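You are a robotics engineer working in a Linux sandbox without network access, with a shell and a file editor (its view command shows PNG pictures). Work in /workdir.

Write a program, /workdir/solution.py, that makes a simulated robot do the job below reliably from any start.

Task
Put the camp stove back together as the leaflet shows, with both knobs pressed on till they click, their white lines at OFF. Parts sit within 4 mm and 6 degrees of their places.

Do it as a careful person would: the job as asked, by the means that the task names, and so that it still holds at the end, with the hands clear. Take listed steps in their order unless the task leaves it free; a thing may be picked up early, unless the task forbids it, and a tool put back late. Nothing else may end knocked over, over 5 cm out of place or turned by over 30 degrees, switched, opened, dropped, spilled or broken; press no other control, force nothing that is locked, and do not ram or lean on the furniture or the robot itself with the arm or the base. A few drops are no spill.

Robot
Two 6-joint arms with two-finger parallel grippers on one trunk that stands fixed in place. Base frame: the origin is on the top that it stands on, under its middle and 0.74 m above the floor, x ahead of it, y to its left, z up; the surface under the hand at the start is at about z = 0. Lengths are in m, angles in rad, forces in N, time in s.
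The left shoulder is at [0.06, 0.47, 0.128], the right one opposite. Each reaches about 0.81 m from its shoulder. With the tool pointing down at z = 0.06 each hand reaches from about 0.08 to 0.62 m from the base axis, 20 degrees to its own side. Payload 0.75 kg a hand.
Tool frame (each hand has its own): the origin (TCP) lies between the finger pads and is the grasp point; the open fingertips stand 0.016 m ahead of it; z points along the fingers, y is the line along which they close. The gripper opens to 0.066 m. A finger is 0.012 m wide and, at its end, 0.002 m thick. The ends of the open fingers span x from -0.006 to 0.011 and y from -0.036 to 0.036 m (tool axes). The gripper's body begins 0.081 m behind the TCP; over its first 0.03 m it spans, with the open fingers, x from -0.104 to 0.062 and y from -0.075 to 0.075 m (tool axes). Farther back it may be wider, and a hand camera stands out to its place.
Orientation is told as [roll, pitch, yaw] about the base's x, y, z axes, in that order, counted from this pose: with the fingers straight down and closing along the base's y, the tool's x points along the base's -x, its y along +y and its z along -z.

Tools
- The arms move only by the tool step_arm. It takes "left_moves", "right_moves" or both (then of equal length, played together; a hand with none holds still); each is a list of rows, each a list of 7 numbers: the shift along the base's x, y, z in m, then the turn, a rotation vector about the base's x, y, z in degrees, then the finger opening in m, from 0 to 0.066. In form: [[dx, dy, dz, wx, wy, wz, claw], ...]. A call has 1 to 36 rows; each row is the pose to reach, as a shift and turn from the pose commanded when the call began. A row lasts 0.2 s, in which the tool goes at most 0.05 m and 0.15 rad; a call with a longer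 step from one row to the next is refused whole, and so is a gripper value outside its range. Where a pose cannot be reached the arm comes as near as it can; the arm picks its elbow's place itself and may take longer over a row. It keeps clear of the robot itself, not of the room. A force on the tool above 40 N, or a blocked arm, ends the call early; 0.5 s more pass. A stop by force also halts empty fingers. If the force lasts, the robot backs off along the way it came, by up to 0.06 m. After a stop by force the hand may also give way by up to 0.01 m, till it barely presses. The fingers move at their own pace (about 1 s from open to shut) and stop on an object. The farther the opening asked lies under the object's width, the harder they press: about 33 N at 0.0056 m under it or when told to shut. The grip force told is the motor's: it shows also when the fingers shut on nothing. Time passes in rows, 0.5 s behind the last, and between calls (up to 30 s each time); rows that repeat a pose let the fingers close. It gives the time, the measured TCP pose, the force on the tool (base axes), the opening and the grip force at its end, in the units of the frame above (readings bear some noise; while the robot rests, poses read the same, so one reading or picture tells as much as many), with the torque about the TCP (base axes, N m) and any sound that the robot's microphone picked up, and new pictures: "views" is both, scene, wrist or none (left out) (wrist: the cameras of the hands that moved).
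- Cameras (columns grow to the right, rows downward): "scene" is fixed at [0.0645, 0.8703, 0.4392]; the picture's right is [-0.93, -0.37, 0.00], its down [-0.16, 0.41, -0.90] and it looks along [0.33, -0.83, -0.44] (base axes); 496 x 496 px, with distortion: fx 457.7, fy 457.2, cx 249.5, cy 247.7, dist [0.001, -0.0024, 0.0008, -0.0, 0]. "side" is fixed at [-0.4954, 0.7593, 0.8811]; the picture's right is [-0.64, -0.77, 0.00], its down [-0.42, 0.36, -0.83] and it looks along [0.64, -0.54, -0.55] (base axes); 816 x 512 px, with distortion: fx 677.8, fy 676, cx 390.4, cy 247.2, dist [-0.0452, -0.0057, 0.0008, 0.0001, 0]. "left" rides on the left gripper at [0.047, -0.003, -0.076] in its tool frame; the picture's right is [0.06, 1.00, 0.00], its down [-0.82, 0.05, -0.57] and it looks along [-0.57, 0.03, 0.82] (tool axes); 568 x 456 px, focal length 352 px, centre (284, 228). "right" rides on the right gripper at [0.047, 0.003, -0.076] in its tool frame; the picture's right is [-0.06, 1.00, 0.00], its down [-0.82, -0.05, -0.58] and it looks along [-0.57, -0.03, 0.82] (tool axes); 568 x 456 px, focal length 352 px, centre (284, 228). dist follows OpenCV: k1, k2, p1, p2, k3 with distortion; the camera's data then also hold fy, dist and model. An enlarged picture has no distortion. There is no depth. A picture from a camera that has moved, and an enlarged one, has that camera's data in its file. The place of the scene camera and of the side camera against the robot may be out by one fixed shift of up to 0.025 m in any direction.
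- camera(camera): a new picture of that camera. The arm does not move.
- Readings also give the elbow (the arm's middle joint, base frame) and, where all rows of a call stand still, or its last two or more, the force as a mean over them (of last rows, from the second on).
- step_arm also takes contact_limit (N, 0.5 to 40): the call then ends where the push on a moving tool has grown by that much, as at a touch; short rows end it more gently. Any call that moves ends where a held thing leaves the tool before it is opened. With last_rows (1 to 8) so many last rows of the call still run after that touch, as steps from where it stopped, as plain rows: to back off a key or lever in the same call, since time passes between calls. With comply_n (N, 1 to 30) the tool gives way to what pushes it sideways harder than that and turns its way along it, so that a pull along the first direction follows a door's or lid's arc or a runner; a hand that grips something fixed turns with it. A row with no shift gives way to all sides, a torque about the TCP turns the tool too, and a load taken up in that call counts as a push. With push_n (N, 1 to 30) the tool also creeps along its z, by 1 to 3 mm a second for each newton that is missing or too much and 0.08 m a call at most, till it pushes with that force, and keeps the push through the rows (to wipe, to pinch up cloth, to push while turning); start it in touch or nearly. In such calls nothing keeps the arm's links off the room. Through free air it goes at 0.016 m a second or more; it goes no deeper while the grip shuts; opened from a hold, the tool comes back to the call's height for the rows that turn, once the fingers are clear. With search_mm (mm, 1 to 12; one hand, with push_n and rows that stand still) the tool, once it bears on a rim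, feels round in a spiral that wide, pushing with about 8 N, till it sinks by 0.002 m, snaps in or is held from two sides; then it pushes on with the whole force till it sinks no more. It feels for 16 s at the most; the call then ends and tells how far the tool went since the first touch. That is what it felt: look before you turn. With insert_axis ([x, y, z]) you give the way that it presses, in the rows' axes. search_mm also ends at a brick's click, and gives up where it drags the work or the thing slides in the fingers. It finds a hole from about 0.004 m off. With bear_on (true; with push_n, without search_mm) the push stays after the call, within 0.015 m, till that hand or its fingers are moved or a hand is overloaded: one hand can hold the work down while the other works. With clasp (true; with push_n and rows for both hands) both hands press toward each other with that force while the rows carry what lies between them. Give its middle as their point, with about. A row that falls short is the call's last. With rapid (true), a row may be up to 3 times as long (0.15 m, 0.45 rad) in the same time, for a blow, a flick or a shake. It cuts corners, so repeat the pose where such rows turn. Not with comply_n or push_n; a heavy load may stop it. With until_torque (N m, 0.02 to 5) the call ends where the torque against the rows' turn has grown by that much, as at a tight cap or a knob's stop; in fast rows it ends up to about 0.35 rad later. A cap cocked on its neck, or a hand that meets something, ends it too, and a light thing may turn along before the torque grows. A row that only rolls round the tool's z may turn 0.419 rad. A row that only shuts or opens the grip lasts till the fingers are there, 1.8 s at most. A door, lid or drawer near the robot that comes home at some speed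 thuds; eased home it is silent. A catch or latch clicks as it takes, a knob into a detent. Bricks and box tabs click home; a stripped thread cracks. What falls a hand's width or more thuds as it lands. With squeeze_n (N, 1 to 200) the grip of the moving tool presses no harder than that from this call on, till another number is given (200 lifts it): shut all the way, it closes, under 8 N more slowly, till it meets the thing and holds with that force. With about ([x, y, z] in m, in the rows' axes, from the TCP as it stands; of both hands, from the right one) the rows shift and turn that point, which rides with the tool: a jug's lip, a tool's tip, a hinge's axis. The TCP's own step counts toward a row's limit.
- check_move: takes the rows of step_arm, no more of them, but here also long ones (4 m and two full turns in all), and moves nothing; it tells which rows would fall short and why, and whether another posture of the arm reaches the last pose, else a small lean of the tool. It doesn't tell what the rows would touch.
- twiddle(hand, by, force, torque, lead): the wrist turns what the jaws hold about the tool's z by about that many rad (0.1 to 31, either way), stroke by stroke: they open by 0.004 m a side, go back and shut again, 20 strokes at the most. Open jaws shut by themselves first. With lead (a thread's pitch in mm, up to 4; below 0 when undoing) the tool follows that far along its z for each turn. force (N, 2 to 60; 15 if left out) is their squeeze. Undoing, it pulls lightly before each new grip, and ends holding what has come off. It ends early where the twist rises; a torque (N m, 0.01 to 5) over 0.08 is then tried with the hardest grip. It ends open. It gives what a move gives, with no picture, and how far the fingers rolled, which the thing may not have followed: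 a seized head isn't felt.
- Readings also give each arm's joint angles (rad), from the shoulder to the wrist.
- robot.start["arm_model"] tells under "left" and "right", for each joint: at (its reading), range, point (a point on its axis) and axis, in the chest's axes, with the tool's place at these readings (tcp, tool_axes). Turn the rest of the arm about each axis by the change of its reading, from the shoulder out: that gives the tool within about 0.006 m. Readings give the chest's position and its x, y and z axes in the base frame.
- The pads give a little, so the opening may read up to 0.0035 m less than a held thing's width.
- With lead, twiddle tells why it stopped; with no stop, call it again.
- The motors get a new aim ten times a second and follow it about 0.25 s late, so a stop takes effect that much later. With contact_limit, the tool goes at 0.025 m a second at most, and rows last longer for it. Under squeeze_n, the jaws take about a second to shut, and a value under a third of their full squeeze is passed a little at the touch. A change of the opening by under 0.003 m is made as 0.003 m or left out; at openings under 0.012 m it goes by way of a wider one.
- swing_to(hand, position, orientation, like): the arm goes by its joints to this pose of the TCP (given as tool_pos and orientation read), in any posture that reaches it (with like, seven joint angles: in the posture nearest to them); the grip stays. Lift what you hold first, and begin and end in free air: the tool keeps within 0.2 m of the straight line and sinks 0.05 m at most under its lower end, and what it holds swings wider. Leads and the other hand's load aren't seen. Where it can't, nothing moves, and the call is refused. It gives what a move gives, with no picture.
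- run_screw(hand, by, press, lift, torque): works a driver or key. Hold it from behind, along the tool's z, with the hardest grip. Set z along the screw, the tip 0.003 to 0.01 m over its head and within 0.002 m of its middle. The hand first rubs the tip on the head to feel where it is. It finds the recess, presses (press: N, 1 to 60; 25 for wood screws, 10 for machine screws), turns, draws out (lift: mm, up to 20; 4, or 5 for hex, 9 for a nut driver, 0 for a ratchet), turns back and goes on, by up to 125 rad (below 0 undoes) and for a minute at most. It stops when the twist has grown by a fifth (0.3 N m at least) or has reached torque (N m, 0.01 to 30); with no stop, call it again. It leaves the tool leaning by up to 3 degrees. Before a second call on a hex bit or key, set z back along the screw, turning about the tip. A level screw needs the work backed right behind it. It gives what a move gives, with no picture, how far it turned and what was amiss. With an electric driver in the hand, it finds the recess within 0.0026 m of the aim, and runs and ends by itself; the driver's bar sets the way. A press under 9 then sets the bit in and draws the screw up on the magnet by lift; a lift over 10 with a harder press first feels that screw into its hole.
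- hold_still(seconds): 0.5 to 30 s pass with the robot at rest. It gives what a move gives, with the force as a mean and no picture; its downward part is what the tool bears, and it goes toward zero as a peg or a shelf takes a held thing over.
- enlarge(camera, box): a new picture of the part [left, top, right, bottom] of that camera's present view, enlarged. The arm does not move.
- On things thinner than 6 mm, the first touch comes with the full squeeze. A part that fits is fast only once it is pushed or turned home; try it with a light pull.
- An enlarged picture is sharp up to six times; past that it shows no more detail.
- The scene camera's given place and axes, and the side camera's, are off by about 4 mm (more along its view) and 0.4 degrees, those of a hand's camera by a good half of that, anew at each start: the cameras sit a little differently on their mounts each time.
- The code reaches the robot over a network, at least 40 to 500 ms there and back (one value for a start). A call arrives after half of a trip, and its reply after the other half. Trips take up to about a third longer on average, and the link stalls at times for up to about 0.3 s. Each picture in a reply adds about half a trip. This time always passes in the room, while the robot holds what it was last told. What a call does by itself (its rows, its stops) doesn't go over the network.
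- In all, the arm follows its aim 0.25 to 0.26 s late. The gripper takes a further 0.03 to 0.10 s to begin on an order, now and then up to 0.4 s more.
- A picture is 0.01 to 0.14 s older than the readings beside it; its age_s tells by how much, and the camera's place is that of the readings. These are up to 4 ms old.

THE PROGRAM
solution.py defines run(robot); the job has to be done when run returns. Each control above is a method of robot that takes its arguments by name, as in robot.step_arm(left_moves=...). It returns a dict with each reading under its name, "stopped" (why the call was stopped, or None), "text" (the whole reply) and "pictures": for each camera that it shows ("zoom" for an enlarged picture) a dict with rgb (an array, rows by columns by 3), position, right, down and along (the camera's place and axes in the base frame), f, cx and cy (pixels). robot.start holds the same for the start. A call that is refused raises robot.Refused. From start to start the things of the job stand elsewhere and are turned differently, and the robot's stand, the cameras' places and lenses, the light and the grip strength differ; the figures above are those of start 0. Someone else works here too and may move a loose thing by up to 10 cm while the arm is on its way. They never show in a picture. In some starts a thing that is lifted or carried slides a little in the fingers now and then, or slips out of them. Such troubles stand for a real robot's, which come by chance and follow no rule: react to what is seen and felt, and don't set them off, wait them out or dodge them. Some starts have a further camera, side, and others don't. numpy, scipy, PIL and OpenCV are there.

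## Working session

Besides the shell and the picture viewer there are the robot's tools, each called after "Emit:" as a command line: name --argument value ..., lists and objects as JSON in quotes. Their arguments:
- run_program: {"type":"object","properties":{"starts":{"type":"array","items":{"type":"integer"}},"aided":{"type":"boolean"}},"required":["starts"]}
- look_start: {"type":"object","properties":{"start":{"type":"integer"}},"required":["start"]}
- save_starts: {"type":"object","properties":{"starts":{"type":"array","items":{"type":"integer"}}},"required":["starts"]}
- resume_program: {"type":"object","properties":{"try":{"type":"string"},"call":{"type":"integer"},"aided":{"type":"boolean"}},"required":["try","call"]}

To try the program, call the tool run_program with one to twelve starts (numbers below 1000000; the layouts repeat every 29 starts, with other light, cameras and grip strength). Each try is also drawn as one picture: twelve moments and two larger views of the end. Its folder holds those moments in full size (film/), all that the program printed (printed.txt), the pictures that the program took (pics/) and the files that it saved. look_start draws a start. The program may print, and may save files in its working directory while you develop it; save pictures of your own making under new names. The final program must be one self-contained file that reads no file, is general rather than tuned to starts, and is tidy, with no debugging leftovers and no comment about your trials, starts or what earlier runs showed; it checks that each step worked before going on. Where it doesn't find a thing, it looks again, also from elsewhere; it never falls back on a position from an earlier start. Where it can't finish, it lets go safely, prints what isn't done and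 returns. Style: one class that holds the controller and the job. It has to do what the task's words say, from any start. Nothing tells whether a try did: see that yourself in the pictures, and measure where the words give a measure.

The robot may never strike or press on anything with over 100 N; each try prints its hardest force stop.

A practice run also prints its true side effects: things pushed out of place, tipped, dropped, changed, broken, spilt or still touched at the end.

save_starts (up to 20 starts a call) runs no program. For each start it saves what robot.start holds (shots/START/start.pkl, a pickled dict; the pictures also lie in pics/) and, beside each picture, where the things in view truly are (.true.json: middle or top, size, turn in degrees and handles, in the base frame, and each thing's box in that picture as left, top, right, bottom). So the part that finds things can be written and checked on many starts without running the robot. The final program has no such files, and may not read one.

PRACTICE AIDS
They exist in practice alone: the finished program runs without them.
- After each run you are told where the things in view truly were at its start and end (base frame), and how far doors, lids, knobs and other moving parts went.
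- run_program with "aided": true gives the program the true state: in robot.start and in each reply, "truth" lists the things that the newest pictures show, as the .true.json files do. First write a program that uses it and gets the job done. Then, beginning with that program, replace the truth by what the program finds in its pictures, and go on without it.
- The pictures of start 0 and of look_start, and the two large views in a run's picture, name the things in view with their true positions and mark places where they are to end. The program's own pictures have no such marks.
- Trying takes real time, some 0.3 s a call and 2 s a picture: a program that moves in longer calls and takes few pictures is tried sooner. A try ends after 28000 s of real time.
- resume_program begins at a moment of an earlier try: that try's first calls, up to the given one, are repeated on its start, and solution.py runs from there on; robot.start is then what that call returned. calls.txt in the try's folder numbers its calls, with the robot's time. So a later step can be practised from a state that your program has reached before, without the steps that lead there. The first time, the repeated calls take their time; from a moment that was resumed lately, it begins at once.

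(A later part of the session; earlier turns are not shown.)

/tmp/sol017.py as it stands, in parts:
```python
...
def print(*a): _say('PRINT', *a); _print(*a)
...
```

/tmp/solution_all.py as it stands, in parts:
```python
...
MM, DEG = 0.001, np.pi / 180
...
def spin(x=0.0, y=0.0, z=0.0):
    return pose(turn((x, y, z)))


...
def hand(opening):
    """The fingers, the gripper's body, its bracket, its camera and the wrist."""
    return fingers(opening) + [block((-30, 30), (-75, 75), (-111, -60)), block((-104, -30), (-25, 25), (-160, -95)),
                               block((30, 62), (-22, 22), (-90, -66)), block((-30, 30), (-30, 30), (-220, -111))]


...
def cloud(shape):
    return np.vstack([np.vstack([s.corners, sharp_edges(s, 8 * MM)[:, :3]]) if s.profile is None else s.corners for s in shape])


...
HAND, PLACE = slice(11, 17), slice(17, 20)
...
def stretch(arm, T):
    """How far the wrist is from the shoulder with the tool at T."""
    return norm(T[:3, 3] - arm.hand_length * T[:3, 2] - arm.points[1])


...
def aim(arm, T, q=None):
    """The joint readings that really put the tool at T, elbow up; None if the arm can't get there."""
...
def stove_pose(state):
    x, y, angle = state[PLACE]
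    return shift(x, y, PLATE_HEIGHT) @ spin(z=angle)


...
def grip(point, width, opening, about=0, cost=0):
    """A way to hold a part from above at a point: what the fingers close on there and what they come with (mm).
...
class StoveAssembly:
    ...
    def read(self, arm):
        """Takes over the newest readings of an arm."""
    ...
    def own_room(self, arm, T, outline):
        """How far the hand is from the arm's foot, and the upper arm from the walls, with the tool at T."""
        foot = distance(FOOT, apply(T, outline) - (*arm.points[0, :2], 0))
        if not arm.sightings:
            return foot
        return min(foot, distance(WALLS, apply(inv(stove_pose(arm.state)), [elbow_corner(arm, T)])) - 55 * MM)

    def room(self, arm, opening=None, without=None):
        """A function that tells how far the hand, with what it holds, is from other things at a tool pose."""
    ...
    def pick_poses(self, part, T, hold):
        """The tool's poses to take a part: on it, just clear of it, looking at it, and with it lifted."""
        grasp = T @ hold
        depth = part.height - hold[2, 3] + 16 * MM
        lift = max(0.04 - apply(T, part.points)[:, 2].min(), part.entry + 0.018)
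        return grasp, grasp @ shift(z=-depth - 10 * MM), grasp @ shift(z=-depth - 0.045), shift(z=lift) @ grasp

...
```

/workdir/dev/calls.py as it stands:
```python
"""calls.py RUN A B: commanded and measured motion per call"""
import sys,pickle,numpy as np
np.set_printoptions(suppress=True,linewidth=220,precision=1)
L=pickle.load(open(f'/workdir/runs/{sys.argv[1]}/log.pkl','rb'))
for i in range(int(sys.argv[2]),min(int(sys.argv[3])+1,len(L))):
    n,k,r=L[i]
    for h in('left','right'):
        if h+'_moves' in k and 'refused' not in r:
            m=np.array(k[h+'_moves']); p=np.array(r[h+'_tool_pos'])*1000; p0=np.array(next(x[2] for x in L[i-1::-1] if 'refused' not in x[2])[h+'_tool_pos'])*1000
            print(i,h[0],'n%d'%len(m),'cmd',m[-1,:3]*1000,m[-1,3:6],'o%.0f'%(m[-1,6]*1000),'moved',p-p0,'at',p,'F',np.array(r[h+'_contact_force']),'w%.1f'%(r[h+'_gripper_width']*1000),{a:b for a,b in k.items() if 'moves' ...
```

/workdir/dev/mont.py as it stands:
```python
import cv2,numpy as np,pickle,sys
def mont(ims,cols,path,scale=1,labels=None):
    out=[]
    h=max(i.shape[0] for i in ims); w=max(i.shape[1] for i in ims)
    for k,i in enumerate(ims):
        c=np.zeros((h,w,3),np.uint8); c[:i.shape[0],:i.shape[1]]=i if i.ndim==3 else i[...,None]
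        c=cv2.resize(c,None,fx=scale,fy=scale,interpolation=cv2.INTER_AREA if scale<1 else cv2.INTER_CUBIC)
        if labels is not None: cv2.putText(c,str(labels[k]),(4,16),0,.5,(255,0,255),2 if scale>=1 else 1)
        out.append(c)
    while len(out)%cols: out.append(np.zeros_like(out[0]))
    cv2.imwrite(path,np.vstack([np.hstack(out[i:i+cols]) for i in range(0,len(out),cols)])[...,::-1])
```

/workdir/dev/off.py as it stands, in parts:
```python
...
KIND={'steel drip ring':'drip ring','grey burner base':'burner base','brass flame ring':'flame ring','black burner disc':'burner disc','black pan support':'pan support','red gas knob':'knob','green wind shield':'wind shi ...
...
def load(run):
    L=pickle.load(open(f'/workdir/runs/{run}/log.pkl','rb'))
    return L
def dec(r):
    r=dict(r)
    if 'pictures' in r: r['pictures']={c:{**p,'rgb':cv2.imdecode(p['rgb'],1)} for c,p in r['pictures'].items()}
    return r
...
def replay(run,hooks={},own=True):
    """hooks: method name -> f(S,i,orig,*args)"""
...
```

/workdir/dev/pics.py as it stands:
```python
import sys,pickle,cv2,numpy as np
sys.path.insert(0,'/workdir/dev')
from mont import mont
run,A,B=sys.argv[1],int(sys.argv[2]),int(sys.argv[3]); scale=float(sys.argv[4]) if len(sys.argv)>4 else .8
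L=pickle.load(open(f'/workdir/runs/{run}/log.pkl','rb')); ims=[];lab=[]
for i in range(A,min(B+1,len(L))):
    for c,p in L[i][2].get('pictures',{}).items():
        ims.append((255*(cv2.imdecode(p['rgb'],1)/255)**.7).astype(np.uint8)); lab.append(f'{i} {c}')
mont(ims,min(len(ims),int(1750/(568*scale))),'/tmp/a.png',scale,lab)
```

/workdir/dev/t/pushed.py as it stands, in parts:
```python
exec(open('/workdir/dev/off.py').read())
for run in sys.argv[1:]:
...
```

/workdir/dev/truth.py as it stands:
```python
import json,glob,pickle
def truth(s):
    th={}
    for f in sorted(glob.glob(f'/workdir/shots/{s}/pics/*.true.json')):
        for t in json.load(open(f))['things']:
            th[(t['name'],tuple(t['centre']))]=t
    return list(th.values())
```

```bash
cd /workdir && sed -n '/#326/,/#404/p' runs/020_start28/trace.txt | cut -c1-230; echo ======; sed -n '/#44[0-9]/,$p' runs/020_start28/trace.txt | cut -c1-200 | head -20; echo =====32;  sed -n '/#40[0-9]/,/#470/p' runs/020_start32/trace.txt | cut -c1-200; echo ====46; sed -n '/#349/,/#416/p' runs/020_start46/trace.txt | cut -c1-200
```

```text
   #326 step_arm stopped in row 8 (left hand): it sank and bears again, or is held from two sides; the commanded pose is now the measured one {'the left tool went since the first touch': [-0.0013, 0.0036, -0.0123], 'heard': 'snap'
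#330 placed rot[-0.5  1.1 -0.5] pos[-0.3  0.  -0.8] 0.77
#330 t400 install DONE left knob
#331 t402 plan right knob w36 lean -20 pick -100 place 60
#333 t408 refit m0.72 [ 470.8 -482.     4.7] tilt 18 head -174
#333 t408 plan right knob w36 lean 10 pick 66 place -120
#336 t417 refit m0.63 [ 470.8 -482.     5.9] tilt 18 head -173
#340 t420 approach short -1.3 aside 0.8
#344 t430 measure_held True m0.70 w35.7 rot[-10.9  -6.8 118.8] pos[ -1.7   0.  -20.1] off rot[-1.9  1.4 -0.3] pos[ 0.6 -2.2 61.8]
#348 t434 approach short -0.9 aside 0.4
#349 t435 measure_held True m0.66 w35.7 rot[-12.2  -7.2 118.1] pos[ -0.4  -0.1 -21.6] off rot[-0.5  0.8 -0.8] pos[-1.2 -1.1 19.2]
#352 t437 approach short -1.4 aside 0.2
   #353 step_arm stopped in row 8 (right hand): it sank and bears again, or is held from two sides; the commanded pose is now the measured one {'the right tool went since the first touch': [0.0008, 0.0008, -0.0071], 'stopped in ro
   #354 step_arm stopped in row 8 (right hand): the force on the tool passed its limit at 45 N (the readings are from after the stop); the commanded pose is now the measured one {'the right tool went since the first touch': [0.000
#354 t454 insert FAILED
#356 t456 measure_held False m0.40 w33.8 rot[-12.2  -7.2 118.1] pos[ -0.4  -0.1 -21.6] off rot[ 7.3 -2.6 -1.1] pos[ 4.   8.1 59.1]
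#360 t460 approach short -0.6 aside 0.6
#361 t460 measure_held True m0.39 w33.8 rot[-45.8 -24.4 121.3] pos[ 3.7  0.2 -8.1] off rot[-26.4  15.7   9.1] pos[-2.5 -6.6 33.5]
#364 t464 approach short 11.1 aside 0.6
   #365 step_arm stopped in row 8 (right hand): it sank and bears again, or is held from two sides; the commanded pose is now the measured one {'the right tool went since the first touch': [-0.0002, -0.0009, -0.007], 'stopped in r
   #366 step_arm stopped in row 8 (right hand): the force on the tool passed its limit at 45 N (the readings are from after the stop); the commanded pose is now the measured one {'the right tool went since the first touch': [-0.00
#366 t488 insert FAILED
#368 t491 measure_held True m0.32 w33.8 rot[-67.3 -32.7 116.7] pos[ 2.7  0.2 -6.5] off rot[-12.4   8.    2.2] pos[-0.3  0.6 61.4]
   #370 step_arm None {'right hand out of reach, approached as far as the arm can': "row 1 (row 1: the arm would meet the robot's body; short by 0.007 m and 0.052 rad)"}
#370 approach SETBACK right hand out of reach, approached as far as the arm can
#370 insert SETBACK right hand out of reach, approached as far as the arm can
#370 place SETBACK right hand out of reach, approached as far as the arm can
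   #371 step_arm stopped in row 34 (right hand): the force on the tool passed its limit at 54 N (the readings are from after the stop); the commanded pose is now the measured one {'stopped in row 34 (right hand)': 'the force on th
#371 put_back SETBACK stopped in row 34 (right hand): the force on the tool passed its limit at 54 N (the readings are from after the stop); the commanded pose is now the measured one
   #372 step_arm stopped in row 9 (right hand): the force on the tool passed its limit at 56 N (the readings are from after the stop); the commanded pose is now the measured one {'stopped in row 9 (right hand)': 'the force on the 
#372 put_back SETBACK stopped in row 9 (right hand): the force on the tool passed its limit at 56 N (the readings are from after the stop); the commanded pose is now the measured one
   #373 step_arm stopped in row 9 (right hand): the force on the tool passed its limit at 59 N (the readings are from after the stop); the commanded pose is now the measured one {'stopped in row 9 (right hand)': 'the force on the 
#373 put_back SETBACK stopped in row 9 (right hand): the force on the tool passed its limit at 59 N (the readings are from after the stop); the commanded pose is now the measured one
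#375 t512 search right knob False
#377 t515 search right knob False
#379 t518 search right knob [ 484.8 -498.4   -6.1] tilt 8 head -179
#379 t518 plan right knob w11 lean 10 pick 1 place 180
#381 t522 refit m0.77 [ 481.2 -497.6   -0.1] tilt 1 head 180
#381 t522 plan right knob w11 lean 10 pick -0 place 180
#383 t525 refit m0.70 [ 480.8 -497.6    0.4] tilt 1 head 180
#386 t528 approach short 0.2 aside 0.1
#390 t539 measure_held True m0.65 w10.9 rot[  16.2   -0.3 -179. ] pos[  0.2   0.1 -30.5] off rot[-1.6  1.9  0.5] pos[ 0.7 -2.3 57.4]
#395 t543 approach short 0.7 aside 0.2
#396 t543 measure_held True m0.59 w10.9 rot[  19.7   -0.3 -178.8] pos[  1.2  -0.1 -30.4] off rot[-0.1  2.3 -0.2] pos[-0.8 -0.3 22.3]
#399 t546 approach short -1.9 aside 0.3
   #400 step_arm stopped in row 8 (right hand): it sank and bears again, or is held from two sides; the commanded pose is now the measured one {'the right tool went since the first touch': [0.0005, -0.0004, -0.0098], 'heard': 'sna
#404 placed rot[-0.6  1.6 -0.6] pos[-0.5 -0.3 -1.7] 0.8
======
#441 placed rot[ 0.  -0.4  0. ] pos[ 0.3  0.  -1.4] 0.79
#442 t602 install DONE left wind shield
#445 t606 search right wind shield [ 549.1 -349.2    7.3] tilt 4 head 91
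#445 refit SETBACK it is not where it was
#445 pick SETBACK it is not where it was
#451 t612 refit m0.78 [ 549.1 -349.5    7. ] tilt 4 head 91
#451 t612 plan right wind shield w3 lean -0 pick 91 place 0
#454 t617 refit m0.61 [ 548.9 -349.3    7.4] tilt 4 head 91
#460 t622 approach short 0.4 aside 0.8
#464 t630 measure_held True m0.91 w2.4 rot[ 0.  -0.5  0. ] pos[ -3.7   0.  -95.5] off rot[-2.7 -0.1  0.1] pos[ 1.2 -3.3 56.9]
#469 t635 approach short -0.3 aside 0.6
#470 t635 measure_held True m0.90 w2.4 rot[ 0.  -0.5  0. ] pos[ -3.7   0.  -95.6] off rot[ 0.5 -0.4 -0.1] pos[ 0.4  0.2 44.6]
#472 t637 approach short 0.9 aside 0.8
#475 t640 measure_held True m0.90 w2.4 rot[ 0.  -0.5  0. ] pos[ -3.3   0.  -95.9] off rot[ 0.6 -0.5  0.1] pos[-0.4  0.6 26.7]
#480 t644 approach short -0.6 aside 0.7
#483 t646 measure_held True m0.82 w2.4 rot[ 0.  -0.7  0. ] pos[ -3.3   0.  -96.6] off rot[ 0.3 -0.2  0. ] pos[ 0.3  1.7 -2.2]
#487 placed rot[ 0.  -0.4 -0. ] pos[ 0.5  0.  -2. ] 0.86
#488 t654 install DONE right wind shield
PRINT The stove is assembled.
=====32
#403 t473 approach short -1.2 aside 0.1
#405 t474 measure_held True m0.84 w2.3 rot[ 0.  -0.5  0. ] pos[ -1.2   0.  -90.3] off rot[ 0.3 -0.3  0.3] pos[ 0.   0.2 -0.5]
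#409 placed rot[ 0.  -0.6  0. ] pos[ 0.2  0.  -2.1] 0.77
#410 t482 install DONE left wind shield
#413 t486 refit m0.80 [ 623.5 -363.5    5.6] tilt 0 head 92
#413 plan SETBACK there is no room to take it
#413 pick SETBACK there is no room to take it
#419 t493 search right wind shield [ 623.1 -364.1    4.5] tilt 0 head 92
#421 t496 refit m0.80 [ 623.2 -363.9    5.9] tilt 1 head 91
#421 plan SETBACK there is no room to take it
#421 pick SETBACK there is no room to take it
#427 t502 search right wind shield [ 623.3 -364.4    4.4] tilt 0 head 91
#429 t505 refit m0.79 [ 623.2 -363.6    5.5] tilt 0 head 91
#429 plan SETBACK there is no room to take it
#429 pick SETBACK there is no room to take it
#435 t512 search right wind shield [ 623.3 -363.9    4.5] tilt 0 head 92
#437 t514 refit m0.80 [ 623.1 -363.6    5.9] tilt 0 head 91
#437 plan SETBACK there is no room to take it
#437 pick SETBACK there is no room to take it
#443 t521 search right wind shield [ 623.4 -364.     4.5] tilt 0 head 92
#445 t524 refit m0.81 [ 623.1 -363.9    5.8] tilt 0 head 91
#445 plan SETBACK there is no room to take it
#445 pick SETBACK there is no room to take it
#451 t530 search right wind shield [ 623.2 -363.6    4.5] tilt 0 head 92
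#453 t533 refit m0.79 [ 623.2 -363.6    6.2] tilt 1 head 91
#453 plan SETBACK there is no room to take it
#453 pick SETBACK there is no room to take it
#459 t540 search right wind shield [ 623.1 -363.9    4.3] tilt 0 head 92
#461 t542 refit m0.75 [ 622.8 -363.7    7. ] tilt 1 head 91
#461 t542 plan right wind shield w3 lean -30 pick 91 place 0
#464 t548 refit m0.65 [ 622.9 -364.1    6.7] tilt 1 head 91
#468 t551 approach short 0.1 aside 0.8
#472 t560 measure_held True m0.92 w2.3 rot[ 0.  29.8  0. ] pos[-42.5   0.  -83.8] off rot[-3.   0.7  0. ] pos[-3.6 -6.4 64.8]
#475 t562 approach short -0.7 aside 0.4
#476 t563 measure_held True m0.90 w2.3 rot[ 0.  29.8  0. ] pos[-42.6   0.  -84.2] off rot[ 0.3 -0.3  0.1] pos[ 0.   0.1 44. ]
#479 t566 approach short -0.9 aside 0.6
#482 t568 measure_held True m0.90 w2.3 rot[ 0.  29.8  0. ] pos[-42.7   0.  -84.4] off rot[ 0.9 -0.5  0.2] pos[-0.8 -0.9 28.6]
#487 t572 approach short 0.6 aside 0.7
#489 t574 measure_held True m0.83 w2.4 rot[ 0.  29.9  0. ] pos[-42.8   0.  -84.6] off rot[-0.5  0.7 -0.1] pos[-0.3 -0.9 -1.5]
#493 placed rot[-0.   0.2 -0. ] pos[ 0.3  0.  -2.3] 0.84
#494 t581 install DONE right wind shield
PRINT The stove is assembled.
====46
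   #349 step_arm stopped in row 8 (left hand): it sank and bears again, or is held from two sides; the commanded pose is now the measured one {'the left tool went since the first touch': [0.0006, 0.00
#353 placed rot[ 0.4  1.6 -1. ] pos[ 0.3  0.4 -1.2] 0.83
#353 t451 install DONE left knob
#354 t454 plan right knob w11 lean 20 pick -49 place 0
#356 t459 search right knob False
#356 refit SETBACK it is not where it was
#356 pick SETBACK it is not where it was
#362 t467 search right knob [ 538.5 -533.4    4.8] tilt 19 head -43
#362 t467 plan right knob w36 lean 10 pick 77 place 120
#364 t472 refit m0.75 [ 537.7 -533.2    6.6] tilt 22 head -43
#364 t472 plan right knob w36 lean 10 pick 78 place 120
#366 t475 refit m0.71 [ 538.1 -533.1    6.5] tilt 23 head -43
#369 t478 approach short 0.9 aside 0.6
#373 t487 measure_held True m0.65 w35.8 rot[  10.4   -5.8 -119.4] pos[ -2.2   0.2 -22.1] off rot[-0.7 -1.4  0.7] pos[ 3.4 -2.9 60.8]
#378 t492 approach short 0.4 aside 0.2
#379 t493 measure_held True m0.31 w35.8 rot[  10.3   -6.6 -119.2] pos[ -2.3  -0.  -21.8] off rot[ 0.5 -0.6  0.3] pos[-0.  -0.1 22.3]
#382 t496 approach short -1.7 aside 0.8
   #383 step_arm stopped in row 8 (right hand): it sank and bears again, or is held from two sides; the commanded pose is now the measured one {'the right tool went since the first touch': [-0.0002, -
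#387 t505 sight_stove right no: n 14/31
#387 placed rot[-0.8  1.2 -4.8] pos[-0.3  0.  -0.8] 0.71
#387 t505 plan right knob w11 lean -0 pick -5 place 0
#389 t511 refit m0.75 [ 230.1 -139.    59.5] tilt 0 head -5
#389 t511 plan right knob w11 lean -0 pick -5 place 0
#391 t514 refit m0.74 [ 230.4 -138.9   59.7] tilt 1 head -5
#395 t517 approach short -0.6 aside 0.9
   #397 step_arm None {'heard': 'pop'}
#399 t522 measure_held True m0.76 w10.8 rot[ 0.2  2.6 -0.2] pos[ -2.4   0.1 -29.7] off rot[ 0.2  2.5 -0.3] pos[-0.1  0.7 60.4]
#405 t527 approach short -0.4 aside 0.9
#406 t528 sight_stove right no: n 23/44
#406 t528 measure_held True m0.79 w10.8 rot[ 0.1  3.1 -0.3] pos[ -2.5   0.1 -29.4] off rot[-0.1  0.7 -0.1] pos[ 0.4  0.9 21.9]
#410 t532 approach short 0.2 aside 0.7
   #411 step_arm stopped in row 8 (right hand): it sank and bears again, or is held from two sides; the commanded pose is now the measured one {'the right tool went since the first touch': [-0.0002, -
#415 placed rot[-0.5  2.   0.4] pos[ 0.2 -0.3 -0.9] 0.8
#415 t545 install DONE right knob
#418 t550 refit m0.80 [554.2 329.    6.1] tilt 1 head 90
#418 t550 plan left wind shield w3 lean -0 pick -90 place 0
#421 t555 refit m0.64 [553.9 328.7   6.6] tilt 1 head 90
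#425 t559 approach short 0.4 aside 0.5
#429 t567 measure_held True m0.90 w2.4 rot[ 0.  -0.5  0. ] pos[ -3.5   0.  -95.4] off rot[ 2.4  0.4 -0.6] pos[-2.5  2.5 57.2]
#433 t571 approach short -0.5 aside 0.6
#434 t572 measure_held True m0.89 w2.4 rot[ 0.  -0.5  0. ] pos[ -3.3   0.  -95.7] off rot[-0.2 -0.2 -0. ] pos[ 0.2  0.6 44.3]
#437 t574 approach short 0.6 aside 0.7
#440 t577 measure_held True m0.85 w2.4 rot[ 0.  -0.5  0. ] pos[ -3.    0.  -95.7] off rot[-0.4 -0.4 -0.1] pos[-0.4  0.3 24.8]
#446 t583 approach short -0.3 aside 0.9
#448 t584 measure_held True m0.83 w2.4 rot[ 0.  -0.7  0. ] pos[ -2.9   0.  -96. ] off rot[0.6 0.5 0.3] pos[ 0.7 -0.7 -0.9]
#452 placed rot[ 0.  -0.4  0. ] pos[ 1.7  0.  -1.9] 0.83
#453 t593 install DONE left wind shield
#456 t597 refit m0.79 [ 546.7 -404.6    6.4] tilt 0 head 92
#456 t597 plan right wind shield w3 lean -0 pick 92 place 0
#459 t603 refit m0.67 [ 546.4 -404.6    6.5] tilt 0 head 91
#463 t606 approach short -1.5 aside 0.9
#467 t615 measure_held True m0.92 w2.4 rot[ 0.  -0.7  0. ] pos[ -2.2   0.  -95.8] off rot[-2.9  0.3  0. ] pos[ 0.3 -3.6 57.9]
#470 t618 approach short 1.0 aside 0.3
#471 t618 measure_held True m0.89 w2.4 rot[ 0.  -0.7  0. ] pos[ -2.3   0.  -95.5] off rot[ 0.3 -0.3 -0.1] pos[ 0.1 -0.2 46.1]
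#473 t621 approach short 0.8 aside 0.2
#476 t623 measure_held True m0.90 w2.4 rot[ 0.  -0.6  0. ] pos[ -2.5   0.  -96.3] off rot[ 0.6 -0.6 -0.1] pos[-0.3 -0.2 25.6]
#481 t628 approach short -2.3 aside 0.8
#483 t630 measure_held True m0.83 w2.4 rot[ 0.  -0.7  0. ] pos[ -2.3   0.  -96.8] off rot[-0.2  0.4 -0.1] pos[ 0.1  0.3 -1.4]
#487 placed rot[-0.  -0.2  0. ] pos[ 0.3  0.  -3.1] 0.85
#488 t638 install DONE right wind shield
PRINT The stove is assembled.
```

```bash
cd /workdir && sed -n '/#42[0-9]/,/#452/p' runs/020_start39/trace.txt | cut -c1-200; python dev/calls.py 020_start39 433 437 | cut -c1-220; python dev/calls.py 020_start46 24 27| cut -c1-220;  python dev/calls.py 020_start46 127 131| cut -c1-220; python dev/pics.py 020_start39 429 447 .6
```

```text
#421 placed rot[-0.  -0.4  0. ] pos[ 0.1 -0.  -1.8] 0.81
#422 t591 install DONE left wind shield
#425 t596 refit m0.80 [ 596.8 -405.4    5.4] tilt 0 head 90
#425 t596 plan right wind shield w3 lean -10 pick 90 place 0
#428 t602 refit m0.57 [ 596.7 -405.5    5.4] tilt 0 head 90
#433 t608 approach short -1.5 aside 0.6
   #435 step_arm stopped in row 4 (right hand): the held thing left the tool; the commanded pose is now the measured one {'stopped in row 4 (right hand)': 'the held thing left the tool; the commanded 
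#435 pick SETBACK it slipped out of the fingers
#441 t622 search right wind shield False
#443 t624 search right wind shield [ 596.6 -381.6    7.6] tilt 5 head 90
#445 t628 refit m0.50 [ 597.2 -382.1    6.2] tilt 5 head 90
#445 t628 plan right wind shield w3 lean -0 pick 90 place 0
#448 t634 refit m0.54 [ 597.7 -383.1    5.2] tilt 5 head 90
#457 t643 approach short -2.3 aside 0.2
#461 t651 measure_held True m0.90 w2.3 rot[0. 0. 0.] pos[-24.9   0.  -86.9] off rot[-2.7  1.1  0.4] pos[-23.2  -2.4  62.8]
#466 t657 approach short -0.8 aside 0.4
#467 t658 measure_held True m0.90 w2.3 rot[ 0.  -0.1  0. ] pos[-24.4   0.  -87. ] off rot[-0.3  0.3  0.1] pos[ 0.8 -0.2 43.8]
#469 t660 approach short 0.8 aside 0.6
#472 t663 measure_held True m0.90 w2.3 rot[ 0.  -0.1  0. ] pos[-24.5   0.  -87.4] off rot[-0.3  0.2  0. ] pos[-0.4  0.3 25.5]
#476 t668 approach short -0.6 aside 0.8
#478 t670 measure_held True m0.85 w2.3 rot[ 0.  -0.2  0. ] pos[-24.9   0.  -87.7] off rot[ 0.1  0.  -0.3] pos[-1.1 -0.2 -0.6]
#482 placed rot[ 0.  -0.3  0. ] pos[-0.1  0.  -2.4] 0.86
#483 t679 install DONE right wind shield
PRINT The stove is assembled.
433 r n1 cmd [-1.3 -0.7 -1.7] [-0.1  0.4  0.2] o28 moved [-1.5 -0.1 -2.7] at [ 595.3 -403.1   96.5] F [17.   0.7  1.2] w27.8  
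434 r n1 cmd [-0.  0.  0.] [ 0. -0. -0.] o0 moved [-0.1  0.   0.1] at [ 595.2 -403.1   96.6] F [ 9.8  1.9 -0.4] w2.3  
435 r n4 cmd [ 1.8 -1.1 56.8] [-0.1  0.1 -0.5] o0 moved [ 3.6 -0.9 68.6] at [ 598.8 -404.   165.2] F [10.4 -0.7  3.8] w0.0  
436 r n1 cmd [-0. -0.  0.] [ 0. -0. -0.] o15 moved [-0.4 -0.2 -1.3] at [ 598.4 -404.2  163.9] F [10.3  0.5  4.1] w15.0  
437 r n3 cmd [-18.3  -9.3  44.5] [ 0.1 -1.1 -0. ] o15 moved [-15.3  -7.4  30.6] at [ 583.1 -411.6  194.5] F [19.   1.   4.4] w15.0  
24 l n1 cmd [-0.3  0.1 -4.5] [0.1 0.3 0.4] o22 moved [-0.3  0.1 -4.8] at [228.  242.   32.4] F [ 1.1 -1.   4.4] w21.8  
25 l n1 cmd [-0.  0.  0.] [-0. -0.  0.] o0 moved [-0.1  0.3 -0.3] at [227.9 242.3  32.1] F [0.9 0.3 4.8] w3.8  
26 l n3 cmd [ 4.9 -6.7 48.6] [-2.3 -1.5 -0.9] o0 moved [ 1.4 -2.8 37.9] at [229.3 239.5  70. ] F [-1.2  1.8 -1.2] w0.0  
27 l n1 cmd [-0.  0.  0.] [-0.  0.  0.] o15 moved [0.1 0.  0.1] at [229.4 239.5  70.1] F [-0.2  0.7 -0.7] w14.9  
127 r n1 cmd [-0.6  0.  -2.2] [ 0.1  0.1 -0.6] o66 moved [-1.2  0.3 -2.1] at [ 239.7 -468.7   31.7] F [ 0.5 -0.6  6. ] w66.0  
128 r n1 cmd [ 0. -0.  0.] [-0.  0.  0.] o0 moved [-0.4 -0.2 -0.7] at [ 239.3 -468.9   31. ] F [-0.9  0.8 10.1] w47.3  
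129 r n3 cmd [ 9.4  0.2 46.3] [-0.1 -2.8  1. ] o0 moved [ 3.3  0.1 38.2] at [ 242.6 -468.8   69.2] F [ 0.3 -0.3 -7.5] w48.2  
130 r n12 cmd [106.1 336.7  66.5] [-1.2  3.5 38.1] o0 moved [3.3 2.2 3.2] at [ 245.9 -466.6   72.4] F [ 0.3 -0.3  0.3] w0.0  
131 r n1 cmd [ 0. -0.  0.] [ 0. -0. -0.] o15 moved [0. 0. 0.] at [ 245.9 -466.6   72.4] F [-0.4  0.3  0.3] w14.9  
```

View /tmp/a.png

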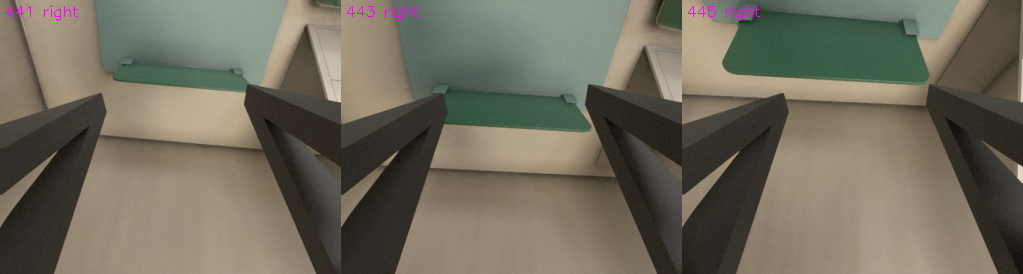

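```bash
cd /workdir && cat > /tmp/c.py <<'E'
exec(open('/workdir/dev/off.py').read())
rows=[]
for run in sorted(os.listdir('runs')):
    if run[:3] not in ('016','017','020'): continue
    L=load(run)
    for cam in ('left','right'):
        im=cv2.GaussianBlur(dec(L[16][2])['pictures'][cam]['rgb'].astype(np.float32),(0,0),1.5)+8
        gr=im[...,1]/im[...,0]; m=np.median(im[gr>np.percentile(gr,98.5)],0)
        f=lambda idx: np.mean([dec(L[i][2])['pictures'][cam]['rgb'].reshape(-1,3).mean(0) for i in idx],0)
        a,b,c=f([0]),f([2,4,6]),f([8,10,12,14,16])
        im=dec(L[12][2])['pictures'][cam]['rgb'].astype(float)+8; im=cv2.GaussianBlur(im,(0,0),1.5)
        y=np.minimum(im[...,0],im[...,1])/im[...,2]; yy=np.percentile(y,99.7); r=im[...,0]/im[...,1:].max(2); rr=np.percentile(r,99.9)
        rows.append([m[1]/m[0]]+[m[1]/m[0]/(w[1]/w[0]) for w in (a,b,c)]+[yy,yy/(b[1]/b[2]),rr,rr/(b[0]/b[1]),b[0]/b[1],b[2]/b[1]])
        print(run,cam,np.array(rows[-1]))
rows=np.array(rows); print(rows.mean(0),rows.std(0)/rows.mean(0)*100,rows.min(0),sep='\n')
E
python /tmp/c.py | tail -24
cat > /tmp/d.py <<'E'
exec(open('/workdir/dev/off.py').read())
def hook(S,i,f,arm,item):
    if i==413:
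        pickle.dump((arm.state,item.T),open('/tmp/s32.pkl','wb'))
        print('stove',arm.state[PLACE],'item',item.T[:3,3], inv(stove_pose(arm.state))@item.T)
        part=item.part; room=S.room(arm,28*MM,item)
        for lean in (0,10,-10,20,-20,30,-30):
            for a in part.turns:
                hold=part.grips[0].hold(lean*DEG); P=S.pick_poses(part,item.T@spin(z=a),hold)
                out=cloud(hand(28*MM)); st=inv(stove_pose(arm.state))
                print(lean,round(a/DEG),'spare',np.array([arm.length-stretch(arm,T) for T in P])*1000,'room',np.array([room(T) for T in P])*1000,'own',np.array([S.own_room(arm,T,out) for T in P])*1000,[aim(arm,T) is not None for T in P])
        raise StopIteration
    return f()
replay('020_start32',{'plan':hook})
E
python /tmp/d.py
```

```text
017_start28 right [1.82 1.92 1.92 1.92 2.43 2.25 3.54 3.36 1.05 0.93]
017_start6 left [1.68 1.74 1.8  1.78 2.26 1.99 3.35 3.13 1.07 0.88]
017_start6 right [1.71 1.87 1.87 1.89 2.55 2.17 3.55 3.24 1.1  0.85]
017_start7 left [1.79 1.81 1.84 1.85 1.97 1.74 3.14 3.05 1.03 0.89]
017_start7 right [1.79 1.87 1.87 1.86 2.42 2.23 3.28 3.15 1.04 0.92]
020_start2 left [1.78 1.85 1.89 1.9  1.81 1.54 3.3  3.11 1.06 0.85]
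020_start2 right [1.97 1.98 1.98 1.96 2.57 2.3  3.23 3.22 1.01 0.89]
020_start28 left [1.69 1.79 1.83 1.83 2.15 1.96 3.44 3.18 1.08 0.92]
020_start28 right [1.82 1.93 1.92 1.92 2.43 2.25 3.55 3.36 1.05 0.93]
020_start32 left [1.7  1.79 1.84 1.81 2.28 2.   3.17 2.92 1.08 0.88]
020_start32 right [1.77 1.95 1.94 1.94 2.62 2.28 3.57 3.25 1.1  0.87]
020_start37 left [1.49 1.72 1.76 1.75 2.01 1.72 3.67 3.11 1.18 0.85]
020_start37 right [1.7  1.93 1.91 1.91 2.82 2.52 3.76 3.33 1.13 0.89]
020_start39 left [1.73 1.79 1.83 1.85 2.21 1.9  3.51 3.32 1.06 0.86]
020_start39 right [1.8  1.92 1.94 1.91 2.52 2.25 3.51 3.26 1.08 0.89]
020_start43 left [1.72 1.8  1.85 1.83 2.32 2.06 3.2  2.98 1.07 0.89]
020_start43 right [1.75 1.88 1.88 1.88 2.32 2.09 3.33 3.1  1.07 0.9 ]
020_start45 left [1.64 1.81 1.82 1.82 1.88 1.59 3.44 3.1  1.11 0.85]
020_start45 right [1.83 1.92 1.93 1.91 2.6  2.3  3.56 3.37 1.06 0.88]
020_start46 left [1.63 1.76 1.79 1.82 1.71 1.53 3.25 2.96 1.1  0.9 ]
020_start46 right [1.71 1.86 1.86 1.84 2.59 2.35 3.36 3.09 1.09 0.91]
[1.74 1.84 1.86 1.85 2.26 2.   3.39 3.17 1.07 0.89]
[ 6.17  4.97  4.02  3.87 12.95 14.23  4.72  3.96  3.23  2.72]
[1.49 1.6  1.66 1.63 1.71 1.53 3.11 2.92 1.01 0.84]
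stove [ 0.39 -0.   -0.02] item [ 0.62 -0.36  0.01] [[-0.05 -1.   -0.    0.24]
 [ 1.   -0.05 -0.   -0.36]
 [ 0.   -0.    1.   -0.05]
 [ 0.    0.    0.    1.  ]]
0 0 spare [  8.74  -0.61 -12.85  -8.23] room [21.05 21.11 22.17 21.05] own [124.76 129.01 127.2  127.92] [True, False, False, False]
0 180 spare [  9.64   0.29 -11.98  -7.35] room [60.42 60.49 60.57 60.42] own [122.01 125.41 124.64 125.33] [True, False, False, False]
10 0 spare [  2.69  -7.43 -20.5  -13.85] room [-1.09 -1.63 13.47  6.98] own [143.26 147.49 147.66 143.78] [True, False, False, False]
10 180 spare [14.77  6.06 -5.51 -2.09] room [59.44 59.24 59.01 59.44] own [105.93 104.5  103.8  109.29] [True, True, False, False]
-10 0 spare [13.95  5.57 -5.93 -2.98] room [41.56 46.82 52.96 41.56] own [108.42 107.15 106.47 111.86] [True, True, False, False]
-10 180 spare [  3.66  -6.12 -19.16 -13.  ] room [52.02 46.88 40.88 52.02] own [140.07 144.9  145.16 141.24] [True, False, False, False]
20 0 spare [ -3.63 -14.74 -28.68 -19.21] room [-16.84 -14.08   2.5   -3.27] own [163.12 165.39 167.49 159.26] [False, False, False, False]
20 180 spare [19.28 11.01  0.03  3.14] room [58.42 57.94 57.41 58.42] own [91.21 87.04 82.97 92.15] [True, True, False, True]
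-20 0 spare [18.58 10.9   0.05  2.27] room [58.71 58.26 57.73 58.71] own [93.47 89.61 85.78 94.7 ] [True, True, False, True]
-20 180 spare [ -2.64 -13.   -26.86 -18.42] room [29.59 26.97 15.08 36.99] own [160.6  162.8  165.   156.82] [False, False, False, False]
30 0 spare [-10.04 -22.35 -37.17 -24.15] room [-29.8  -26.01 -10.44 -14.73] own [178.2  182.37 186.29 173.99] [False, False, False, False]
30 180 spare [23.02 14.97  4.45  8.17] room [57.49 50.35 32.81 57.49] own [77.69 71.15 63.67 77.77] [True, True, True, True]
-30 0 spare [22.46 15.23  4.88  7.35] room [57.76 57.07 56.25 57.76] own [79.76 73.84 66.5  79.91] [True, True, True, True]
-30 180 spare [ -9.05 -20.18 -34.89 -23.44] room [10.07  8.57 -4.23 22.59] own [175.88 179.74 183.77 171.71] [False, False, False, False]
replay ended at 
```

```bash
cd /workdir && cat dev/t/plan.py; cat > /tmp/e.py <<'E'
exec(open('/workdir/dev/off.py').read())
out=[]
for s in range(29):
    tr=truth(s); st=[t for t in tr if 'camp stove' in t['name']][0]
    for t in tr:
        if t['name'] in KIND:
            side=np.sign(t['centre'][1]-st['centre'][1]); d=norm(np.array(t['centre'][:2])-(0.06,side*.47))
            out.append((round(d,3),s,KIND[t['name']],side,t['centre'][:2],t.get('turn')))
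for k in set(KIND.values()):
    o=sorted([x for x in out if x[2]==k],key=lambda x:x[0]); print(k,[x[:2] for x in o[:3]],[x[:2]+x[3:4] for x in o[-6:]])
E
python /tmp/e.py; python - <<'E'
import pickle,glob
for s in range(0,40,3):
    r=pickle.load(open(f'/workdir/shots/{s}/start.pkl','rb')); print(s,r['arm_model']['left']['point'][0],r['arm_model']['right']['point'][0],r['chest position'])
E
```

```text
exec(open('/workdir/dev/off.py').read())
for s in [int(a) for a in sys.argv[1:]] or STARTS:
    for S,arm,pics,parts,oks in survey_data(s):
        o=[]; t=time.time()
        for part in PARTS:
            if S.search(arm,part,pics[2:]): it=arm.loose[part.name]; d=(apply(it.T,[0,0,part.height/2])-parts[part.name].c)*1000; o.append('%.0f,%.0f,%.0f t%d/%d'%(*d,tilt(it.T)/DEG,parts[part.name].t['tilt']))
            else: o.append(None)
        print(s,arm.name[0],''.join('-+'[k] for k in oks),' | '.join(map(str,o)),round(time.time()-t,1)); o=[]; t=time.time()
        for part in PARTS:
            if part.name not in arm.loose: continue
            it=arm.loose[part.name]
            try: r=S.plan(arm,it); o.append('w%.0f %.0f %.0f %.0f'%(r.style.width/MM,np.arcsin(r.hold[2,0]) / DEG, heading(it.T @ spin(z=r.pick) @ r.hold @ DOWN) / DEG, heading(spin(z=r.place) @ r.hold @ DOWN) / DEG))
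            except Setback as e: o.append(str(e))
            arm.loose.pop(part.name,0); arm.placed[part.name]=part
        for a in S.arms: a.placed={}
        print('        ',' | '.join(o),round(time.time()-t,1))
pan support [(np.float64(0.387), 7), (np.float64(0.389), 17), (np.float64(0.397), 20)] [(np.float64(0.467), 25, np.float64(1.0)), (np.float64(0.469), 22, np.float64(1.0)), (np.float64(0.473), 3, np.float64(-1.0)), (np.float64(0.477), 24, np.float64(1.0)), (np.float64(0.481), 15, np.float64(1.0)), (np.float64(0.482), 5, np.float64(1.0))]
wind shield [(np.float64(0.492), 17), (np.float64(0.495), 20), (np.float64(0.496), 7)] [(np.float64(0.563), 26, np.float64(-1.0)), (np.float64(0.566), 15, np.float64(1.0)), (np.float64(0.566), 23, np.float64(1.0)), (np.float64(0.569), 24, np.float64(1.0)), (np.float64(0.574), 3, np.float64(-1.0)), (np.float64(0.574), 5, np.float64(1.0))]
burner base [(np.float64(0.135), 12), (np.float64(0.136), 11), (np.float64(0.139), 6)] [(np.float64(0.225), 24, np.float64(-1.0)), (np.float64(0.236), 8, np.float64(-1.0)), (np.float64(0.258), 14, np.float64(-1.0)), (np.float64(0.259), 3, np.float64(-1.0)), (np.float64(0.276), 20, np.float64(-1.0)), (np.float64(0.29), 6, np.float64(-1.0))]
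burner disc [(np.float64(0.319), 20), (np.float64(0.32), 11), (np.float64(0.32), 12)] [(np.float64(0.399), 3, np.float64(-1.0)), (np.float64(0.407), 14, np.float64(-1.0)), (np.float64(0.433), 27, np.float64(-1.0)), (np.float64(0.434), 12, np.float64(-1.0)), (np.float64(0.474), 28, np.float64(-1.0)), (np.float64(0.535), 2, np.float64(-1.0))]
flame ring [(np.float64(0.175), 0), (np.float64(0.179), 8), (np.float64(0.185), 11)] [(np.float64(0.307), 5, np.float64(-1.0)), (np.float64(0.307), 23, np.float64(1.0)), (np.float64(0.307), 24, np.float64(1.0)), (np.float64(0.311), 9, np.float64(-1.0)), (np.float64(0.311), 15, np.float64(-1.0)), (np.float64(0.312), 5, np.float64(1.0))]
drip ring [(np.float64(0.195), 12), (np.float64(0.21), 20), (np.float64(0.212), 28)] [(np.float64(0.317), 10, np.float64(1.0)), (np.float64(0.323), 18, np.float64(1.0)), (np.float64(0.325), 22, np.float64(1.0)), (np.float64(0.332), 24, np.float64(1.0)), (np.float64(0.339), 26, np.float64(-1.0)), (np.float64(0.347), 5, np.float64(1.0))]
knob [(np.float64(0.399), 20), (np.float64(0.399), 20), (np.float64(0.4), 17)] [(np.float64(0.498), 26, np.float64(-1.0)), (np.float64(0.505), 12, np.float64(-1.0)), (np.float64(0.505), 15, np.float64(1.0)), (np.float64(0.512), 9, np.float64(-1.0)), (np.float64(0.513), 15, np.float64(-1.0)), (np.float64(0.52), 27, np.float64(-1.0))]
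0 [0.06, 0.47, -0.048] [0.06, -0.47, -0.048] [-0.0001, 0.0, 0.128]
3 [0.06, 0.47, -0.048] [0.06, -0.47, -0.048] [0.0002, 0.0002, 0.128]
6 [0.06, 0.47, -0.048] [0.06, -0.47, -0.048] [0.0001, 0.0001, 0.1278]
9 [0.06, 0.47, -0.048] [0.06, -0.47, -0.048] [0.0001, -0.0, 0.128]
12 [0.06, 0.47, -0.048] [0.06, -0.47, -0.048] [0.0002, -0.0, 0.1282]
15 [0.06, 0.47, -0.048] [0.06, -0.47, -0.048] [-0.0001, -0.0, 0.128]
18 [0.06, 0.47, -0.048] [0.06, -0.47, -0.048] [0.0, 0.0, 0.128]
21 [0.06, 0.47, -0.048] [0.06, -0.47, -0.048] [-0.0001, 0.0, 0.1282]
24 [0.06, 0.47, -0.048] [0.06, -0.47, -0.048] [-0.0002, 0.0001, 0.1281]
27 [0.06, 0.47, -0.048] [0.06, -0.47, -0.048] [-0.0, -0.0, 0.128]
30 [0.06, 0.47, -0.048] [0.06, -0.47, -0.048] [0.0001, -0.0002, 0.1278]
33 [0.06, 0.47, -0.048] [0.06, -0.47, -0.048] [-0.0002, -0.0002, 0.1281]
36 [0.06, 0.47, -0.048] [0.06, -0.47, -0.048] [-0.0001, 0.0, 0.128]
39 [0.06, 0.47, -0.048] [0.06, -0.47, -0.048] [-0.0001, 0.0002, 0.128]
```

```bash
cd /workdir && cat > /tmp/d.py <<'E'
exec(open('/workdir/dev/off.py').read())
def hook(S,i,f,arm,item):
    if i==413:
        part=item.part; room=S.room(arm,28*MM,item); print(arm.length,arm.hand_length,arm.points,arm.limits,arm.state[:6]/DEG,arm.state[6:11])
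        for pt in [(0,0,77),(45,0,77),(-45,0,77),(-45,0,68),(-60,0,68)]:
          for lean in (0,-10,-20,-30,-40):
            for rock in (0,4,-4):
                hold=grip(pt,3,28).hold(lean*DEG); P=S.pick_poses(part,item.T@spin(x=rock*DEG),hold)
                print(pt,lean,rock,(np.array([arm.length-stretch(arm,T) for T in P])*1000).round(),end=' | ')
            print()
        raise StopIteration
    return f()
replay('020_start32',{'plan':hook})
E
python /tmp/d.py; python dev/calls.py 020_start32 461 471 | cut -c1-200; python - <<'E'
exec(open('/workdir/dev/off.py').read())
L=load('020_start32')
for i in range(461,471): print(i,L[i][2]['right_joint angles'])
E
```

```text
0.6058720486439905 0.19972213197339947 [[ 0.06 -0.47  0.08]
 [ 0.06 -0.47  0.13]
 [ 0.19 -0.28  0.33]
 [ 0.3  -0.13  0.4 ]
 [ 0.35 -0.05  0.44]
 [ 0.35 -0.05  0.33]] [[-3.05 -1.82  0.03 -3.05 -1.83 -3.05]
 [ 1.37  1.22  3.11  3.05  2.14  3.05]] [ 1.22  0.44  0.16 -7.86 -0.52  1.46] [ 0.01 -0.01 -0.   -0.01 -0.  ]
(0, 0, 77) 0 0 [  9.  -1. -13.  -8.] | (0, 0, 77) 0 4 [-10. -21. -35. -27.] | (0, 0, 77) 0 -4 [28. 20. 10. 11.] | 
(0, 0, 77) -10 0 [14.  6. -6. -3.] | (0, 0, 77) -10 4 [ -5. -15. -28. -21.] | (0, 0, 77) -10 -4 [33. 27. 17. 16.] | 
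(0, 0, 77) -20 0 [19. 11.  0.  2.] | (0, 0, 77) -20 4 [ -0.  -9. -22. -16.] | (0, 0, 77) -20 -4 [38. 31. 22. 21.] | 
(0, 0, 77) -30 0 [22. 15.  5.  7.] | (0, 0, 77) -30 4 [  5.  -4. -16. -10.] | (0, 0, 77) -30 -4 [40. 35. 26. 25.] | 
(0, 0, 77) -40 0 [25. 18.  8. 12.] | (0, 0, 77) -40 4 [  9.   1. -11.  -4.] | (0, 0, 77) -40 -4 [42. 36. 28. 28.] | 
(45, 0, 77) 0 0 [  0.  -9. -21. -17.] | (45, 0, 77) 0 4 [-19. -30. -43. -35.] | (45, 0, 77) 0 -4 [19. 12.  1.  2.] | 
(45, 0, 77) -10 0 [17.  8. -4. -0.] | (45, 0, 77) -10 4 [ -3. -13. -27. -19.] | (45, 0, 77) -10 -4 [36. 29. 19. 18.] | 
(45, 0, 77) -20 0 [18. 10. -2.  2.] | (45, 0, 77) -20 4 [ -0. -10. -24. -16.] | (45, 0, 77) -20 -4 [37. 30. 21. 21.] | 
(45, 0, 77) -30 0 [20. 11. -0.  5.] | (45, 0, 77) -30 4 [  2.  -8. -21. -13.] | (45, 0, 77) -30 -4 [38. 31. 21. 22.] | 
(45, 0, 77) -40 0 [20. 12.  0.  7.] | (45, 0, 77) -40 4 [  4.  -6. -19.  -9.] | (45, 0, 77) -40 -4 [37. 30. 19. 23.] | 
(-45, 0, 77) 0 0 [14.  5. -8. -3.] | (-45, 0, 77) 0 4 [ -5. -16. -30. -22.] | (-45, 0, 77) 0 -4 [34. 26. 15. 16.] | 
(-45, 0, 77) -10 0 [  8.   0. -11.  -9.] | (-45, 0, 77) -10 4 [-11. -20. -33. -27.] | (-45, 0, 77) -10 -4 [27. 21. 12. 10.] | 
(-45, 0, 77) -20 0 [15.  8. -1. -1.] | (-45, 0, 77) -20 4 [ -3. -12. -23. -19.] | (-45, 0, 77) -20 -4 [34. 29. 21. 17.] | 
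(-45, 0, 77) -30 0 [22. 16.  7.  7.] | (-45, 0, 77) -30 4 [  4.  -3. -14. -11.] | (-45, 0, 77) -30 -4 [40. 35. 28. 24.] | 
(-45, 0, 77) -40 0 [27. 22. 13. 14.] | (-45, 0, 77) -40 4 [11.  4. -6. -2.] | (-45, 0, 77) -40 -4 [44. 40. 33. 30.] | 
(-45, 0, 68) 0 0 [17.  5. -8.  0.] | (-45, 0, 68) 0 4 [ -2. -16. -30. -18.] | (-45, 0, 68) 0 -4 [36. 26. 15. 19.] | 
(-45, 0, 68) -10 0 [ 10.   0. -11.  -6.] | (-45, 0, 68) -10 4 [ -8. -20. -33. -23.] | (-45, 0, 68) -10 -4 [29. 21. 12. 13.] | 
(-45, 0, 68) -20 0 [18.  9. -1.  2.] | (-45, 0, 68) -20 4 [ -0. -11. -23. -15.] | (-45, 0, 68) -20 -4 [36. 29. 21. 20.] | 
(-45, 0, 68) -30 0 [24. 16.  7. 10.] | (-45, 0, 68) -30 4 [  7.  -3. -14.  -7.] | (-45, 0, 68) -30 -4 [41. 36. 28. 27.] | 
(-45, 0, 68) -40 0 [29. 22. 13. 16.] | (-45, 0, 68) -40 4 [13.  4. -6.  1.] | (-45, 0, 68) -40 -4 [45. 40. 33. 32.] | 
(-60, 0, 68) 0 0 [18.  6. -7.  1.] | (-60, 0, 68) 0 4 [ -1. -15. -29. -17.] | (-60, 0, 68) 0 -4 [37. 27. 16. 20.] | 
(-60, 0, 68) -10 0 [  8.  -2. -13.  -8.] | (-60, 0, 68) -10 4 [-11. -23. -35. -26.] | (-60, 0, 68) -10 -4 [26. 19. 10. 10.] | 
(-60, 0, 68) -20 0 [16.  7. -2.  0.] | (-60, 0, 68) -20 4 [ -2. -13. -24. -17.] | (-60, 0, 68) -20 -4 [34. 28. 20. 18.] | 
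(-60, 0, 68) -30 0 [23. 16.  7.  9.] | (-60, 0, 68) -30 4 [  6.  -3. -14.  -8.] | (-60, 0, 68) -30 -4 [40. 35. 28. 26.] | 
(-60, 0, 68) -40 0 [29. 22. 15. 16.] | (-60, 0, 68) -40 4 [13.  5. -5.  1.] | (-60, 0, 68) -40 -4 [45. 41. 34. 32.] | 
replay ended at 
461 r n1 cmd [ 0. -0.  0.] [ 0. -0. -0.] o66 moved [-0.5 -0.2 -0.2] at [ 565.1 -365.1  175.1] F [11.9  3.   2.3] w65.9 {'views': 'wrist'} 
462 r n14 cmd [ 58.8 -22.4 -13.8] [  2.9 -15.1  82.3] o28 moved [ 57.5 -23.1  -0.8] at [ 622.6 -388.2  174.3] F [-16.2   1.   -3.2] w27.9  
463 r n3 cmd [ -1.2  20.4 -16.8] [-2.5 -2.6 -1.3] o28 moved [ -0.2  18.4 -36.4] at [ 622.4 -369.8  137.9] F [20.2 -1.6  1.6] w27.9  
464 r n1 cmd [0. 0. 0.] [-0. -0. -0.] o28 moved [-0.2  0.6 -0.1] at [ 622.2 -369.2  137.8] F [20.1 -2.2  2.7] w27.9 {'views': 'wrist'} 
465 r n1 cmd [  0.7   7.4 -15.3] [1.5 0.5 0. ] o28 moved [  0.2   6.4 -10.9] at [ 622.4 -362.8  126.9] F [15.8 -1.1  0.9] w27.9  
466 r n1 cmd [ 2.3  1.9 -6. ] [ 0.1 -0.5 -0.3] o28 moved [ 1.4  2.5 -4.9] at [ 623.8 -360.3  122. ] F [10.3 -1.   0.3] w27.9  
467 r n1 cmd [ 1.1  0.7 -3.7] [-0.1 -0.1 -0.2] o28 moved [ 1.5  0.9 -2.8] at [ 625.3 -359.4  119.2] F [14.1 -0.4  1.6] w27.9  
468 r n1 cmd [-0.4  1.2 -4.5] [-0.2  0.5 -0.2] o28 moved [-0.6  0.8 -3.3] at [ 624.7 -358.6  115.9] F [13.  -0.9  1.9] w27.9  
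469 r n1 cmd [0. 0. 0.] [-0.  0. -0.] o0 moved [0.  0.1 0.1] at [ 624.7 -358.5  116. ] F [ 0.1 -0.1  0.8] w2.4  
470 r n4 cmd [-2.   0.2 46.5] [-0.2  1.2  1.9] o0 moved [-1.2  0.5 56.5] at [ 623.5 -358.   172.5] F [-17.1   0.5  -5.4] w2.4  
471 l n23 cmd [  16.6 -290.3   14.7] [-15.7 -11.6 -68.3] o66 moved [  15.3 -287.3   15.1] at [392.2  62.5 225.2] F [-7.3  7.5 -3.2] w65.9  
471 r n23 cmd [-242.2  164.6   41.7] [ -5.8  15.  -94. ] o0 moved [-242.8  166.5   39.7] at [ 380.7 -191.5  212.2] F [4.5 5.6 0.9] w2.4  
461 [0.162, 0.255, 0.0, 1.48, 0.134, 0.962, -0.024]
462 [-0.077, 0.909, 0.0, 0.443, 0.693, 1.796, -1.532]
463 [-0.035, 0.831, 0.0, 0.7, 0.641, 1.616, -1.606]
464 [-0.033, 0.826, 0.0, 0.71, 0.639, 1.609, -1.607]
465 [-0.026, 0.824, 0.0, 0.757, 0.653, 1.567, -1.627]
466 [-0.023, 0.824, 0.0, 0.777, 0.66, 1.545, -1.639]
467 [-0.021, 0.822, 0.0, 0.787, 0.661, 1.527, -1.648]
468 [-0.019, 0.822, 0.0, 0.798, 0.661, 1.52, -1.649]
469 [-0.019, 0.822, 0.0, 0.798, 0.661, 1.52, -1.648]
470 [-0.017, 0.864, 0.0, 0.527, 0.663, 1.716, -1.531]
```

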